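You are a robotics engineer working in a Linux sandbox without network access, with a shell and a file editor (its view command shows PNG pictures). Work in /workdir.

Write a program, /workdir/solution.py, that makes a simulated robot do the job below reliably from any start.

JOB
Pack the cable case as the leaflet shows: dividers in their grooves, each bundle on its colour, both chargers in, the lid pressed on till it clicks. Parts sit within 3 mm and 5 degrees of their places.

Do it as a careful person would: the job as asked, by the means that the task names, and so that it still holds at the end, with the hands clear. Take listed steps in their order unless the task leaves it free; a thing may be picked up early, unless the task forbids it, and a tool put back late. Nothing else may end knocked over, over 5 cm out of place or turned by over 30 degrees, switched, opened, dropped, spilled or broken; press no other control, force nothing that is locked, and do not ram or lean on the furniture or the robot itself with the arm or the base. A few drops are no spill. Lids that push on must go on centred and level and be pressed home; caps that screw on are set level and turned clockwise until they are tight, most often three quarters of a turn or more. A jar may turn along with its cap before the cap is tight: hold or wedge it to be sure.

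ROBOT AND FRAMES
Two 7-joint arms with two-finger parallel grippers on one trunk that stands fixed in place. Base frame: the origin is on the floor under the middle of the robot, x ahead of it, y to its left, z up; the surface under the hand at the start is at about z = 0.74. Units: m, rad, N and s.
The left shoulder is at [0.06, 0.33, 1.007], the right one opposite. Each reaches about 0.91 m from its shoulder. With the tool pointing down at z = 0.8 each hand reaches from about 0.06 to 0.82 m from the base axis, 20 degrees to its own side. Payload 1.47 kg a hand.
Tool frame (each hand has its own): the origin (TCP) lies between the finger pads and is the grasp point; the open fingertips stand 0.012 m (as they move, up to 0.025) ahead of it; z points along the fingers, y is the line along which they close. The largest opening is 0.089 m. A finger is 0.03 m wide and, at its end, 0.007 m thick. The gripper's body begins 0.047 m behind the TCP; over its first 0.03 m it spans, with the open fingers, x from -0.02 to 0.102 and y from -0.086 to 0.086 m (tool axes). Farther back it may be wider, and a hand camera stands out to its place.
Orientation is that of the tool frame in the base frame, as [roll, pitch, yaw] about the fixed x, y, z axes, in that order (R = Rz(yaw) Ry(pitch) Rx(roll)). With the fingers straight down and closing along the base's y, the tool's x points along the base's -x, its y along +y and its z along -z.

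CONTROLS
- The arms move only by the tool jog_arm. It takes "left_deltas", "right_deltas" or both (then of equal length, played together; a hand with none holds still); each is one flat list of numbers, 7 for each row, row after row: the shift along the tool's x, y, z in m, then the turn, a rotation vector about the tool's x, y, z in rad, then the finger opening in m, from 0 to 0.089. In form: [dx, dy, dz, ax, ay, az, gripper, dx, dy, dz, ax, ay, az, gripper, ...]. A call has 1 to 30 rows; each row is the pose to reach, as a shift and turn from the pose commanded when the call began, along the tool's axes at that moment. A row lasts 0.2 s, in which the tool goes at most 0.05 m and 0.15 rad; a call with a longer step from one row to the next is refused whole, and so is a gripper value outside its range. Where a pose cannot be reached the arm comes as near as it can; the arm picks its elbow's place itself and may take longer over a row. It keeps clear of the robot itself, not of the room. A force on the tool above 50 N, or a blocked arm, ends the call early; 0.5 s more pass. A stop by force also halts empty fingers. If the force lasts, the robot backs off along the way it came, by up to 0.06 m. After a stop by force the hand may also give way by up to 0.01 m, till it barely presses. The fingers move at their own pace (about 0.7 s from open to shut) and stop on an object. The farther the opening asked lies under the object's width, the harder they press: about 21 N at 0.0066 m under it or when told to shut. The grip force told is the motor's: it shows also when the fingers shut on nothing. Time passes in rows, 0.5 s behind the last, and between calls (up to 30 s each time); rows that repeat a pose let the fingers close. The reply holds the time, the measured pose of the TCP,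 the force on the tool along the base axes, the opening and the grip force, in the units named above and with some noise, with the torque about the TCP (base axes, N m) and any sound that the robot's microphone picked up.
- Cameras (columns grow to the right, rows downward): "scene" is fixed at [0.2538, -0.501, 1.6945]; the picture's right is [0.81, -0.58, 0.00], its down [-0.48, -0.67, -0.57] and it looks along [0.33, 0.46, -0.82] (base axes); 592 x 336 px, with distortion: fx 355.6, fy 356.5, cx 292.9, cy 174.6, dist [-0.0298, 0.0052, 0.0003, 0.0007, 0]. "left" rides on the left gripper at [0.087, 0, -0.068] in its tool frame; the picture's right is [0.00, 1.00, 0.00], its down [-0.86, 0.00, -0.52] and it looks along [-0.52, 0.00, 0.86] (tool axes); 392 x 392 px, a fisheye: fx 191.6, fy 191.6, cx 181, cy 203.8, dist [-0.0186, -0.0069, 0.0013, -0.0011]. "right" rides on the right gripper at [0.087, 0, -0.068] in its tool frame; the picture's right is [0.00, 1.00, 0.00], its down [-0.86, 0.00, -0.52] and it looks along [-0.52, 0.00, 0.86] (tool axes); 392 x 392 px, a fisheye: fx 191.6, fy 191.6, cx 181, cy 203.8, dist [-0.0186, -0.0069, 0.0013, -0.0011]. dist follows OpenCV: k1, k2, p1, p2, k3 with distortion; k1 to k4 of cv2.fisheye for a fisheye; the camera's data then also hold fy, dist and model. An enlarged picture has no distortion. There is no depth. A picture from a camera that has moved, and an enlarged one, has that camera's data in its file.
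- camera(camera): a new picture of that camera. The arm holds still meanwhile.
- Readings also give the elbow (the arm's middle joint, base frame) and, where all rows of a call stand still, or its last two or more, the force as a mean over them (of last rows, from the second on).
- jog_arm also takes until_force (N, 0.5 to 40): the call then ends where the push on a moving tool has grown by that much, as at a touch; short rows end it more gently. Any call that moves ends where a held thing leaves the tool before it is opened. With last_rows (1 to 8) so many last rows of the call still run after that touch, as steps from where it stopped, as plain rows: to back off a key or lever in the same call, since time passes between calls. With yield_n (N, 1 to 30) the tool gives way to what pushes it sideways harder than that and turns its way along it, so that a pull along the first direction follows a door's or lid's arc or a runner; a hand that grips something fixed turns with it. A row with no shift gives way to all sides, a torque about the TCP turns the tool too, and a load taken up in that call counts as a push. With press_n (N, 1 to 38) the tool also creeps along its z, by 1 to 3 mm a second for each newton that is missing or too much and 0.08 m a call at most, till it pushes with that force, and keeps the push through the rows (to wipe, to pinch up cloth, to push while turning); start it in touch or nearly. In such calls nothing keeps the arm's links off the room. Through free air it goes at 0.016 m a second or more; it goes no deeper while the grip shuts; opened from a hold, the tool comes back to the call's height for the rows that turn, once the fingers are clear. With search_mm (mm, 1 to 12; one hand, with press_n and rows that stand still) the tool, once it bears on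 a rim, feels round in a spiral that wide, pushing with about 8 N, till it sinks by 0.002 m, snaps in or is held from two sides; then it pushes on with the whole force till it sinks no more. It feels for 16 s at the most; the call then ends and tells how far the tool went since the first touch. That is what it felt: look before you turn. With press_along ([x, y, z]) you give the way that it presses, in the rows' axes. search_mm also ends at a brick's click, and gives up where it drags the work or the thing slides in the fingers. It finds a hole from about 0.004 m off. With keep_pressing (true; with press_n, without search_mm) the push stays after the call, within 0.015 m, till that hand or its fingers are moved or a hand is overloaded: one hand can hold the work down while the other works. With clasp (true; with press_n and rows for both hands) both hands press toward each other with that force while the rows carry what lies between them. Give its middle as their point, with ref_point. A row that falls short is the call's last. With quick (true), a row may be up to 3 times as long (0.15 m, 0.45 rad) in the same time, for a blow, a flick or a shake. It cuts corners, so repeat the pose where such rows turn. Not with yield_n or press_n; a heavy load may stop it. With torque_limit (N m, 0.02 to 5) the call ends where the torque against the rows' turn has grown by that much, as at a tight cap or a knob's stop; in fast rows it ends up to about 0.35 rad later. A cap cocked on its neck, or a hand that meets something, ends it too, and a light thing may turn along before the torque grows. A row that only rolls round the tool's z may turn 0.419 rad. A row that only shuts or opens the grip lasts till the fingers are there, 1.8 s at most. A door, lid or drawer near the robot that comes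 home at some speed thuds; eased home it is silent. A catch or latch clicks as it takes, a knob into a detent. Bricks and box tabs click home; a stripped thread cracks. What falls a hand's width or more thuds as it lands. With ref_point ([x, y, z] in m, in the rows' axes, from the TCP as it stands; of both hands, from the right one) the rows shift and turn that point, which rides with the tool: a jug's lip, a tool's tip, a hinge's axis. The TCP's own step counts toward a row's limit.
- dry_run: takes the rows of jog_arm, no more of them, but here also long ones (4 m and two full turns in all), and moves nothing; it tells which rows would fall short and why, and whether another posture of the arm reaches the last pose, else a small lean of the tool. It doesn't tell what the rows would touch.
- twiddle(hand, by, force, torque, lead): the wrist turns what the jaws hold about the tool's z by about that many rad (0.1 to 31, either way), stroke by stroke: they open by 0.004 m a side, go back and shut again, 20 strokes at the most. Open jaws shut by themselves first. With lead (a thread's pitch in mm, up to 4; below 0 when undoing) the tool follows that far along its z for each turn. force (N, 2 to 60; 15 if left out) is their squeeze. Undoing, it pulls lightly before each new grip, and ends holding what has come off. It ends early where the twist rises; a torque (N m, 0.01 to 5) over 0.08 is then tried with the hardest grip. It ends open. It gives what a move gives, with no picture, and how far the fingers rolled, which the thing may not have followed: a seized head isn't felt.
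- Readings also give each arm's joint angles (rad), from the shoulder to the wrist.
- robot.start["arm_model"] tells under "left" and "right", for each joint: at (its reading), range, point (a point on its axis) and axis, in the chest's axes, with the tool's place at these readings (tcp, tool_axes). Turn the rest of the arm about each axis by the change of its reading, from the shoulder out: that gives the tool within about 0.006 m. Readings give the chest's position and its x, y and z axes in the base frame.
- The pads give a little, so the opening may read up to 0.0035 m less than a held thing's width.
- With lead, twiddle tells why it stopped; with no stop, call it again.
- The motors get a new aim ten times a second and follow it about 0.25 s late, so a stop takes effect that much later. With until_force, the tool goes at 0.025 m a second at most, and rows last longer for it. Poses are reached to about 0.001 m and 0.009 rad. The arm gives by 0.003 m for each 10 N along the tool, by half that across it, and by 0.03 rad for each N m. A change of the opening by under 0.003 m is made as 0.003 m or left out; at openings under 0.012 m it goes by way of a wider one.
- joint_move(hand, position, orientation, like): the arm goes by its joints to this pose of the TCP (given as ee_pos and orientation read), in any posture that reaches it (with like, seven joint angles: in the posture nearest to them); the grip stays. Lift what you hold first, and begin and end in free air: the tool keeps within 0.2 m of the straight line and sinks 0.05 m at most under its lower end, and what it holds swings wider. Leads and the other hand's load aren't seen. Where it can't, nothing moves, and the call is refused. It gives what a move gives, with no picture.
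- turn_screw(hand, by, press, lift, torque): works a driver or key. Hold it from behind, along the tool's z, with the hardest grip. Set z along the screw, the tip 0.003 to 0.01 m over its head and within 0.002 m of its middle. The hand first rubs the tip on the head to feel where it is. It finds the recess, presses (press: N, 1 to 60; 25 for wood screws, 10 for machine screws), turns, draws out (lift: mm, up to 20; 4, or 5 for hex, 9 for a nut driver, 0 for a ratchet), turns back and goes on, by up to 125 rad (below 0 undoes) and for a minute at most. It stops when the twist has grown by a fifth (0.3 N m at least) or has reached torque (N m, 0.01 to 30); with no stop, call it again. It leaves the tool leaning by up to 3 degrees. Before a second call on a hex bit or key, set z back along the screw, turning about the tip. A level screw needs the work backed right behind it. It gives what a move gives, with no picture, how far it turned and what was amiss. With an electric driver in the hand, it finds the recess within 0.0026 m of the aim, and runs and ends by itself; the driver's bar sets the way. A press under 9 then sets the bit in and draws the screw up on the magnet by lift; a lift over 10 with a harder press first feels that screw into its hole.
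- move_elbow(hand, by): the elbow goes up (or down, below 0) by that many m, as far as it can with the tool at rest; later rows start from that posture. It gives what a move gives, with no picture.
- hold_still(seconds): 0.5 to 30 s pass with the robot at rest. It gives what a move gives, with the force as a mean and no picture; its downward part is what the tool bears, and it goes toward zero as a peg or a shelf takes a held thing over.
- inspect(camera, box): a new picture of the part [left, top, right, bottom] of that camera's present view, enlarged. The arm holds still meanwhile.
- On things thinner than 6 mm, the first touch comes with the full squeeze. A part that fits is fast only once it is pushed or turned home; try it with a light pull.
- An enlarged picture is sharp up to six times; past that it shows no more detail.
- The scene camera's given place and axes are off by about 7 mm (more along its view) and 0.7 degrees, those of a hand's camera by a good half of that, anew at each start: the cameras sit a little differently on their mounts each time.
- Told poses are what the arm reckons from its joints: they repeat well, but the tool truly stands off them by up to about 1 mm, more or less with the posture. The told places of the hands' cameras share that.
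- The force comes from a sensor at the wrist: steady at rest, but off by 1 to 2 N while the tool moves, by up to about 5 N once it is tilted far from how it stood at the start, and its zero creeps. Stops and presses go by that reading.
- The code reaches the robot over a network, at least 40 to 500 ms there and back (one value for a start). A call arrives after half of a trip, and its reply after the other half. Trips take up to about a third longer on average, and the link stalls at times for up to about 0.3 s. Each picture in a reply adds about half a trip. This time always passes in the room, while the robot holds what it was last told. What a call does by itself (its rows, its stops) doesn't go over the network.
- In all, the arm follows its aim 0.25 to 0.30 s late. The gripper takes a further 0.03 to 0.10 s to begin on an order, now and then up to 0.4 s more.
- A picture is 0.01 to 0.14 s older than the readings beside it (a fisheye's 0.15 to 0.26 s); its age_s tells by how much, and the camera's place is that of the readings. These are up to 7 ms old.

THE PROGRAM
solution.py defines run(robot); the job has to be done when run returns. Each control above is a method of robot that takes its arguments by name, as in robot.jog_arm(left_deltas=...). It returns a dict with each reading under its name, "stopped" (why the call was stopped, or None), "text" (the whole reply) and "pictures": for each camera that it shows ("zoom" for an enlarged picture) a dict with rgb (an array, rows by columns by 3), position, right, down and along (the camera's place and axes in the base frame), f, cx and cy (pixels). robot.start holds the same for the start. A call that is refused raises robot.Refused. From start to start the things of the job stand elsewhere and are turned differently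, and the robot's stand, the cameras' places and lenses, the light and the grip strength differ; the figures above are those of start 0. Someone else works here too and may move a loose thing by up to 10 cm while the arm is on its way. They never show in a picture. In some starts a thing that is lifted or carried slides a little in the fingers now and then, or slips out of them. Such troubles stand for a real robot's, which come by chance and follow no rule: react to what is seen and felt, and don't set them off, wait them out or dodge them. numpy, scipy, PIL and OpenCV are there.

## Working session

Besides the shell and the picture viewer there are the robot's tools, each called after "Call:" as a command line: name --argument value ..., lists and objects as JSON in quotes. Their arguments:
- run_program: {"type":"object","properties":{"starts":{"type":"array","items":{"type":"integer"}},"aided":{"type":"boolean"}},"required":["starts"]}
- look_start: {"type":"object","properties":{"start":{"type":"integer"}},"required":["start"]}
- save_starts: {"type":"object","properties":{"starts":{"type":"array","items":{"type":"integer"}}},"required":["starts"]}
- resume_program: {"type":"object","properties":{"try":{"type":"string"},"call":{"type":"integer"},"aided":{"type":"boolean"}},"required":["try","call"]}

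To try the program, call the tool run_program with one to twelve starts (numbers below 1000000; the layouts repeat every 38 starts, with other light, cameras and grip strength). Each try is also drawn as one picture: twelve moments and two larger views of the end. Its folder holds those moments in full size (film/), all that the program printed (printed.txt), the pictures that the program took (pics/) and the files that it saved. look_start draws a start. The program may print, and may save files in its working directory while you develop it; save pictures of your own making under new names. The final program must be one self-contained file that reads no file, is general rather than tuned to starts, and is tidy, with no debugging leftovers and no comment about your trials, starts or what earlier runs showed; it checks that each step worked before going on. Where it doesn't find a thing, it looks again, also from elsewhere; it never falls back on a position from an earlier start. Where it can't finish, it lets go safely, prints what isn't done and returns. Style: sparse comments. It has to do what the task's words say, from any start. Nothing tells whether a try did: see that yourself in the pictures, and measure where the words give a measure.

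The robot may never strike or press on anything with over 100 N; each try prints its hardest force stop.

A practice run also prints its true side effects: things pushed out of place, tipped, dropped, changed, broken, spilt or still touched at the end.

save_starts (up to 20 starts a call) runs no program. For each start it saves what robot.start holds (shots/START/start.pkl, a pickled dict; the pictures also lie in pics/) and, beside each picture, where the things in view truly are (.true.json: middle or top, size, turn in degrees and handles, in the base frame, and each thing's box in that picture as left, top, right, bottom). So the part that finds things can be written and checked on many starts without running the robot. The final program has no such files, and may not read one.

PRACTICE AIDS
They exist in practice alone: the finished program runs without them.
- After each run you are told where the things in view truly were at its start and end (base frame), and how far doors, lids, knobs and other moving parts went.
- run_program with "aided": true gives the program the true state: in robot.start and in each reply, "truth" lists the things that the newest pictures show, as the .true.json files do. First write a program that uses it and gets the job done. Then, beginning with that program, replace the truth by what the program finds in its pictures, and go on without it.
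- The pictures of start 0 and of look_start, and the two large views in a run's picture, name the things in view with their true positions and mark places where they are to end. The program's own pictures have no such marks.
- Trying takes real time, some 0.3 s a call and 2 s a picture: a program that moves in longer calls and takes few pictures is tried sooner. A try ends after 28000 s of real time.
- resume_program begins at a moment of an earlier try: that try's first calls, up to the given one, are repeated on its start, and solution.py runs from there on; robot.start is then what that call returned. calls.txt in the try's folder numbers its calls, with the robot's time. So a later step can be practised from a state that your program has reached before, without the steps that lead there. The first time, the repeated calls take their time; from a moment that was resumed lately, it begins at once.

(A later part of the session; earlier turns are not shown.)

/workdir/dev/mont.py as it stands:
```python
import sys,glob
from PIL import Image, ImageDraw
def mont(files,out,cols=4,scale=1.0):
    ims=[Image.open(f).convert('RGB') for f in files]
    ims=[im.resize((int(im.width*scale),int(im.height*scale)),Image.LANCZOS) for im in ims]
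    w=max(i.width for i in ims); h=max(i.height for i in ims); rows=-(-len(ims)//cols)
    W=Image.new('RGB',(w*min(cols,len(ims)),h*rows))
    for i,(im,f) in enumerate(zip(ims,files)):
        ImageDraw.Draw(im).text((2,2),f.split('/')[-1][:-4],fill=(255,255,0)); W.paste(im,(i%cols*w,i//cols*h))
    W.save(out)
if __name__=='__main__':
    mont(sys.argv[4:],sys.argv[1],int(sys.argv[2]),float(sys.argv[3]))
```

Call:
run_program --starts '[4,5]' --aided true

```text
start 4: the program ran to its end; ended at 35 s after 33 calls; force stops 0; side effects: none; picture: runs/010_start4/film.png
truly, at the start (base frame, m): case divider middle [0.51, -0.24, 0.766], turned -90.0 degrees; case divider middle [0.546, -0.24, 0.766], turned -90.0 degrees; case divider middle [0.582, -0.24, 0.766], turned -90.0 degrees; case divider middle [0.618, -0.24, 0.766], turned -90.0 degrees; cable bundle middle [0.716, 0.321, 0.761], turned 3.0 degrees; cable bundle middle [0.764, 0.421, 0.758], turned -79.0 degrees; cable bundle middle [0.592, 0.418, 0.757], turned -140.0 degrees; cable bundle middle [0.585, 0.254, 0.761], turned 162.0 degrees; cable bundle middle [0.716, 0.252, 0.761], turned 0.0 degrees; travel charger middle [0.678, -0.214, 0.759], turned -83.0 degrees; travel charger middle [0.668, -0.288, 0.759], turned 113.0 degrees; case lid middle [0.718, 0.04, 0.762], turned -90.0 degrees; cable case middle [0.545, 0.04, 0.766], turned -90.0 degrees; green work board middle [0.628, 0.04, 0.75], turned -90.0 degrees; orange t-shirt middle [0.537, -0.485, 0.767], its own corners (two of the hem, then the upper outer ends) [[0.528, -0.524, 0.746], [0.546, -0.538, 0.745], [0.628, -0.492, 0.746], [0.458, -0.581, 0.745]], the middle of its top edge [0.488, -0.481, 0.745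], 25% lying open; laundry basket middle [0.55, -0.492, 0.76], turned -90.0 degrees
truly, at the end (base frame, m): case divider middle [0.51, -0.24, 0.766], turned -90.0 degrees; case divider middle [0.546, -0.24, 0.766], turned -90.0 degrees; case divider middle [0.582, -0.24, 0.766], turned -90.0 degrees; case divider middle [0.618, -0.24, 0.766], turned -90.0 degrees; cable bundle middle [0.716, 0.321, 0.761], turned 3.0 degrees; cable bundle middle [0.764, 0.422, 0.758], turned -79.0 degrees; cable bundle middle [0.592, 0.418, 0.757], turned -140.0 degrees; cable bundle middle [0.585, 0.254, 0.761], turned 162.0 degrees; cable bundle middle [0.732, 0.247, 0.761], turned -19.0 degrees; travel charger middle [0.678, -0.214, 0.759], turned -83.0 degrees; travel charger middle [0.668, -0.288, 0.759], turned 113.0 degrees; case lid middle [0.718, 0.04, 0.762], turned -90.0 degrees; cable case leaflet middle [0.914, 0.285, 0.873], turned -90.0 degrees; green work board middle [0.628, 0.04, 0.75], turned -90.0 degrees; cable case middle [0.545, 0.04, 0.766], turned -90.0 degrees; orange t-shirt middle [0.537, -0.485, 0.767], its own corners (two of the hem, then the upper outer ends) [[0.528, -0.524, 0.746], [0.546, -0.538, 0.745], [0.628, -0.492, 0.746], [0.458, -0.581, 0.745]], the middle of its top edge [0.488, -0.481, 0.745], 25% lying open
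8] None []
 left t 13.7 [0.7248 0.2561 0.7961] [-0.0016 -0.002   3.1376] F [-0.2, 0.4, -0.1] M [-0.06, -0.02, 0.0] op 0.0 21.7 q [0.113, 0.883, -0.005, 1.229, 0.003, 1.031, 0.106] stopped in row 1 (left hand): the held thing left the tool; the commanded pose is now the measured one ['stopped in row 1 (left hand): the held thing left the tool; the commanded pose is now the measured one']
      [0.729, 0.252, 0.761] 10.0 0 [0.748, 0.774]
      [0.729, 0.252, 0.761] 10.0 0 [0.748, 0.774]
probe 0.006 0.014 left t 18.0 [0.7376 0.2513 0.7934] [0.0006 0.01   3.1376] F [0.3, -0.4, 6.5] M [0.0, -0.09, 0.0] op 0.0 22.2 q [0.119, 0.935, -0.005, 1.145, 0.003, 1.052, 0.112] None []
 left t 19.0 [0.7351 0.2518 0.7986] [-0.0016  0.      3.1386] F [-0.1, 0.0, 0.0] M [-0.02, -0.02, 0.01] op 0.0 23.1 q [0.119, 0.927, -0.005, 1.141, 0.003, 1.073, 0.112] stopped in row 1 (left hand): the held thing left the tool; the commanded pose is now the measured one ['stopped in row 1 (left hand): the held thing left the tool; the commanded pose is now the measured one']
      [0.732, 0.252, 0.761] 2.0 0 [0.748, 0.774]
      [0.732, 0.252, 0.761] 2.0 0 [0.748, 0.774]
probe 0.006 0.016 left t 23.3 [0.7396 0.2521 0.7936] [-0.0004  0.007   3.1376] F [0.3, -0.2, 5.0] M [0.02, -0.05, -0.01] op 0.0 22.1 q [0.117, 0.948, -0.005, 1.121, 0.002, 1.066, 0.11] None []
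 left t 24.2 [0.7378 0.2522 0.8003] [-0.0016 -0.002   3.1386] F [-0.1, -0.3, -0.5] M [0.05, -0.01, 0.0] op 0.0 22.6 q [0.117, 0.939, -0.003, 1.115, 0.002, 1.089, 0.11] stopped in row 1 (left hand): the held thing left the tool; the commanded pose is now the measured one ['stopped in row 1 (left hand): the held thing left the tool; the commanded pose is now the measured one']
      [0.733, 0.252, 0.761] 4.0 0 [0.748, 0.774]
      [0.733, 0.252, 0.761] 4.0 0 [0.748, 0.774]
probe -0.04 0.0205 left t 32.4 [0.6936 0.2512 0.7964] [-0.0006  0.002   3.1386] F [0.1, -0.2, 4.1] M [0.01, 0.0, -0.01] op 0.0 10.0 q [0.126, 0.761, -0.003, 1.442, 0.002, 0.937, 0.119] None []
 left t 33.4 [0.6924 0.2516 0.8053] [-0.0016 -0.004   3.1376] F [-0.2, -0.1, 0.0] M [0.01, -0.02, -0.01] op 0.0004 0.1 q [0.126, 0.747, -0.003, 1.44, 0.002, 0.958, 0.119] stopped in row 1 (left hand): the held thing left the tool; the commanded pose is now the measured one ['stopped in row 1 (left hand): the held thing left the tool; the commanded pose is now the measured one']
      [0.732, 0.247, 0.761] -19.0 0 [0.748, 0.774]
      [0.732, 0.247, 0.761] -19.0 0 [0.748, 0.774]

start 5: the program ran to its end; ended at 70 s after 46 calls; force stops 0; side effects: cc charger is still touched; picture: runs/010_start5/film.png
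truly, at the start (base frame, m): case divider middle [0.51, -0.29, 0.766], turned -90.0 degrees; case divider middle [0.546, -0.29, 0.766], turned -90.0 degrees; case divider middle [0.582, -0.29, 0.766], turned -90.0 degrees; case divider middle [0.618, -0.29, 0.766], turned -90.0 degrees; cable bundle middle [0.716, 0.271, 0.761], turned 3.0 degrees; cable bundle middle [0.691, 0.384, 0.753], turned -5.0 degrees; cable bundle middle [0.567, 0.34, 0.761], turned 125.0 degrees; cable bundle middle [0.561, 0.225, 0.761], turned -5.0 degrees; cable bundle middle [0.716, 0.202, 0.761], turned 0.0 degrees; travel charger middle [0.7, -0.231, 0.759], turned 83.0 degrees; travel charger middle [0.715, -0.335, 0.759], turned -85.0 degrees; case lid middle [0.718, -0.01, 0.762], turned -90.0 degrees; cable case middle [0.544, -0.01, 0.766], turned -90.0 degrees; green work board middle [0.628, -0.01, 0.75], turned -90.0 degrees; orange t-shirt middle [0.537, -0.535, 0.767], its own corners (two of the hem, then the upper outer ends) [[0.528, -0.574, 0.746], [0.546, -0.588, 0.745], [0.628, -0.542, 0.746], [0.458, -0.631, 0.745]], the middle of its top edge [0.488, -0.531, 0.745], 25% lying open
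truly, at the end (base frame, m): case divider middle [0.51, -0.29, 0.766], turned -90.0 degrees; case divider middle [0.546, -0.29, 0.766], turned -90.0 degrees; case divider middle [0.582, -0.29, 0.766], turned -90.0 degrees; case divider middle [0.618, -0.29, 0.766], turned -90.0 degrees; cable bundle middle [0.715, 0.275, 0.761], turned 4.0 degrees; cable bundle middle [0.691, 0.384, 0.753], turned -5.0 degrees; cable bundle middle [0.567, 0.34, 0.761], turned 125.0 degrees; cable bundle middle [0.561, 0.225, 0.761], turned -5.0 degrees; cable bundle middle [0.704, 0.205, 0.761], turned 1.0 degrees; travel charger middle [0.557, -0.005, 0.803], turned 88.0 degrees; travel charger middle [0.715, -0.335, 0.759], turned -85.0 degrees; case lid middle [0.708, -0.039, 0.762], turned -90.0 degrees; green work board middle [0.628, -0.01, 0.75], turned -90.0 degrees; cable case middle [0.758, 0.111, 0.787], turned -90.0 degrees; amenity leaflet middle [0.914, -0.205, 0.873], turned -90.0 degrees; cable case leaflet middle [0.914, 0.235, 0.873], turned -90.0 degrees
 row 21 (right hand): the force on the tool changed by as much as was asked; the commanded pose now lies on the row's line, as far along as the tool got ["stopped in row 21 (right hand): the force on the tool changed by as much as was asked; the commanded pose now lies on the row's line, as far along as the tool got"]
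      [0.513, -0.126, 0.764] 90.0 0 [0.752, 0.775]
 right t 40.7 [ 0.5134 -0.126   0.7846] [-0.0016  0.004   0.0016] F [-0.1, -0.3, 0.2] M [0.17, 0.01, 0.06] op 0.0383 0.1 q [0.38, 0.374, 0.042, 2.129, -0.026, 0.644, -2.702] None []
      [0.512, -0.129, 0.829] 90.0 7 [0.815, 0.843]
      cable case [0.543, -0.014, 0.819] -90.0 6 [0.784, 0.853]
lid right t 56.7 [ 0.7224 -0.0058  0.8233] [ 0.0436 -0.3    -0.0146] F [0.2, 0.1, 0.0] M [0.05, 0.05, 0.02] op 0.0367 27.5 q [0.466, 0.897, 0.019, 1.215, -0.171, 0.749, -2.55] None ['stops so far: 1']
      case lid [0.708, -0.039, 0.762] -90.0 0 [0.748, 0.777]
      case lid [0.708, -0.039, 0.762] -90.0 0 [0.748, 0.777]
      cable case [0.758, 0.111, 0.787] -90.0 15 [0.749, 0.824]
liddown right t 65.1 [ 0.5495 -0.0055  0.8434] [ 0.0436 -0.3    -0.0146] F [0.2, -0.2, -0.3] M [0.04, 0.05, 0.01] op 0.0367 27.6 q [0.611, 0.387, 0.0, 2.002, -0.291, 0.499, -2.285] None ['stops so far: 1']
      case lid [0.708, -0.039, 0.762] -90.0 0 [0.748, 0.777]
      cable case [0.758, 0.111, 0.787] -90.0 15 [0.749, 0.824]
liddown right t 69.3 [ 0.5496 -0.0053  0.8267] [ 0.0436 -0.3    -0.0146] F [0.1, 0.0, -0.4] M [0.01, 0.03, 0.01] op 0.0367 28.1 q [0.614, 0.421, -0.007, 2.005, -0.307, 0.463, -2.267] None ['stops so far: 1']
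      case lid [0.708, -0.039, 0.762] -90.0 0 [0.748, 0.777]
      cable case [0.758, 0.111, 0.787] -90.0 15 [0.749, 0.824]
clock: 69.3
left_ee_pos: [0.34, 0.3297, 1.0001]
left_orientation: [-3.142, 0.002, 2.639]
left_force: [-0.3, -0.6, 0.1]
left_torque: [0.08, -0.03, 0.0]
left_opening: 0.0887
left_grip_force: 0.2
left_joint angles: [0.005, -0.693, -0.003, 2.541, -0.002, 1.293, 2.642]
left_elbow: [-0.0869, 0.3309, 1.266]
right_ee_pos: [0.5496, -0.0053, 0.8267]
right_orientation: [3.098, 0.3, 3.127]
right_force: [0.1, 0.0, -0.4]
right_torque: [0.01, 0.03, 0.01]
right_opening: 0.0367
right_grip_force: 28.1
right_joint angles: [0.614, 0.421, -0.007, 2.005, -0.307, 0.463, -2.267]
right_elbow: [0.1969, -0.2342, 1.2531]
right joints allow a turn about the tool's z of: [6.283, -1.222]
chest position: [0.0001, -0.0, 1.0071]
chest axes: [[1.0, 0.0, 0.0], [0.0, 1.0, 0.0], [0.0, 0.0, 1.0]]
stops so far: 1
```

```bash
cd /workdir/runs/; ls -la --time-style=full-iso 010_start4/calls.txt 011_start5/calls.txt; cat 010_start4/printed.txt 011_start5/printed.txt | sed 's/ q \[[^]]*\]//' | cut -c1-300;  python3 ../dev/mont.py /tmp/a.png 5 0.95 010*/x*.png; python3 ../dev/mont.py /tmp/b.png 4 1.2 011*/x*.png
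```

```text
-rw-r--r-- 1 agent agent 581 1970-01-01 00:00:00.000000000 +0000 010_start4/calls.txt
probe 0.006 0.008 left t 7.4 [0.7218 0.2521 0.7809] [-0.0036 -0.001   3.1396] F [0.2, -0.3, 0.1] M [0.04, 0.03, 0.0] op 0.0244 28.5 None []
 left t 8.3 [0.7212 0.2522 0.7925] [-0.0036 -0.003   3.1396] F [-0.2, -0.1, -0.4] M [0.01, -0.03, 0.0] op 0.0244 28.1 None []
      [0.719, 0.253, 0.773] -2.0 3 [0.758, 0.787]
      [0.719, 0.256, 0.761] 2.0 0 [0.748, 0.774]
probe 0.006 0.012 left t 12.9 [0.7272 0.2544 0.793 ] [0.0006 0.007  3.1376] F [-2.0, -0.9, 9.5] M [-0.1, -0.06, -0.04] op 0.0132 28.0 None []
 left t 13.7 [0.7248 0.2561 0.7961] [-0.0016 -0.002   3.1376] F [-0.2, 0.4, -0.1] M [-0.06, -0.02, 0.0] op 0.0 21.7 stopped in row 1 (left hand): the held thing left the tool; the commanded pose is now the measured one ['stopped in row 1 (left hand): the held thing left the tool; the commanded pose 
      [0.729, 0.252, 0.761] 10.0 0 [0.748, 0.774]
      [0.729, 0.252, 0.761] 10.0 0 [0.748, 0.774]
probe 0.006 0.014 left t 18.0 [0.7376 0.2513 0.7934] [0.0006 0.01   3.1376] F [0.3, -0.4, 6.5] M [0.0, -0.09, 0.0] op 0.0 22.2 None []
 left t 19.0 [0.7351 0.2518 0.7986] [-0.0016  0.      3.1386] F [-0.1, 0.0, 0.0] M [-0.02, -0.02, 0.01] op 0.0 23.1 stopped in row 1 (left hand): the held thing left the tool; the commanded pose is now the measured one ['stopped in row 1 (left hand): the held thing left the tool; the commanded pose 
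      [0.732, 0.252, 0.761] 2.0 0 [0.748, 0.774]
      [0.732, 0.252, 0.761] 2.0 0 [0.748, 0.774]
probe 0.006 0.016 left t 23.3 [0.7396 0.2521 0.7936] [-0.0004  0.007   3.1376] F [0.3, -0.2, 5.0] M [0.02, -0.05, -0.01] op 0.0 22.1 None []
 left t 24.2 [0.7378 0.2522 0.8003] [-0.0016 -0.002   3.1386] F [-0.1, -0.3, -0.5] M [0.05, -0.01, 0.0] op 0.0 22.6 stopped in row 1 (left hand): the held thing left the tool; the commanded pose is now the measured one ['stopped in row 1 (left hand): the held thing left the tool; the commanded pose 
      [0.733, 0.252, 0.761] 4.0 0 [0.748, 0.774]
      [0.733, 0.252, 0.761] 4.0 0 [0.748, 0.774]
probe -0.04 0.0205 left t 32.4 [0.6936 0.2512 0.7964] [-0.0006  0.002   3.1386] F [0.1, -0.2, 4.1] M [0.01, 0.0, -0.01] op 0.0 10.0 None []
 left t 33.4 [0.6924 0.2516 0.8053] [-0.0016 -0.004   3.1376] F [-0.2, -0.1, 0.0] M [0.01, -0.02, -0.01] op 0.0004 0.1 stopped in row 1 (left hand): the held thing left the tool; the commanded pose is now the measured one ['stopped in row 1 (left hand): the held thing left the tool; the commanded po
      [0.732, 0.247, 0.761] -19.0 0 [0.748, 0.774]
      [0.732, 0.247, 0.761] -19.0 0 [0.748, 0.774]ls: cannot access '011_start5/calls.txt': No such file or directory
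cat: 011_start5/printed.txt: No such file or directory
Traceback (most recent call last):
  File "/workdir/runs/../dev/mont.py", line 12, in <module>
    mont(sys.argv[4:],sys.argv[1],int(sys.argv[2]),float(sys.argv[3]))
    ~~~~^^^^^^^^^^^^^^^^^^^^^^^^^^^^^^^^^^^^^^^^^^^^^^^^^^^^^^^^^^^^^^
  File "/workdir/runs/../dev/mont.py", line 4, in mont
    ims=[Image.open(f).convert('RGB') for f in files]
         ~~~~~~~~~~^^^
FileNotFoundError: [Errno 2] No such file or directory: '011*/x*.png'
```

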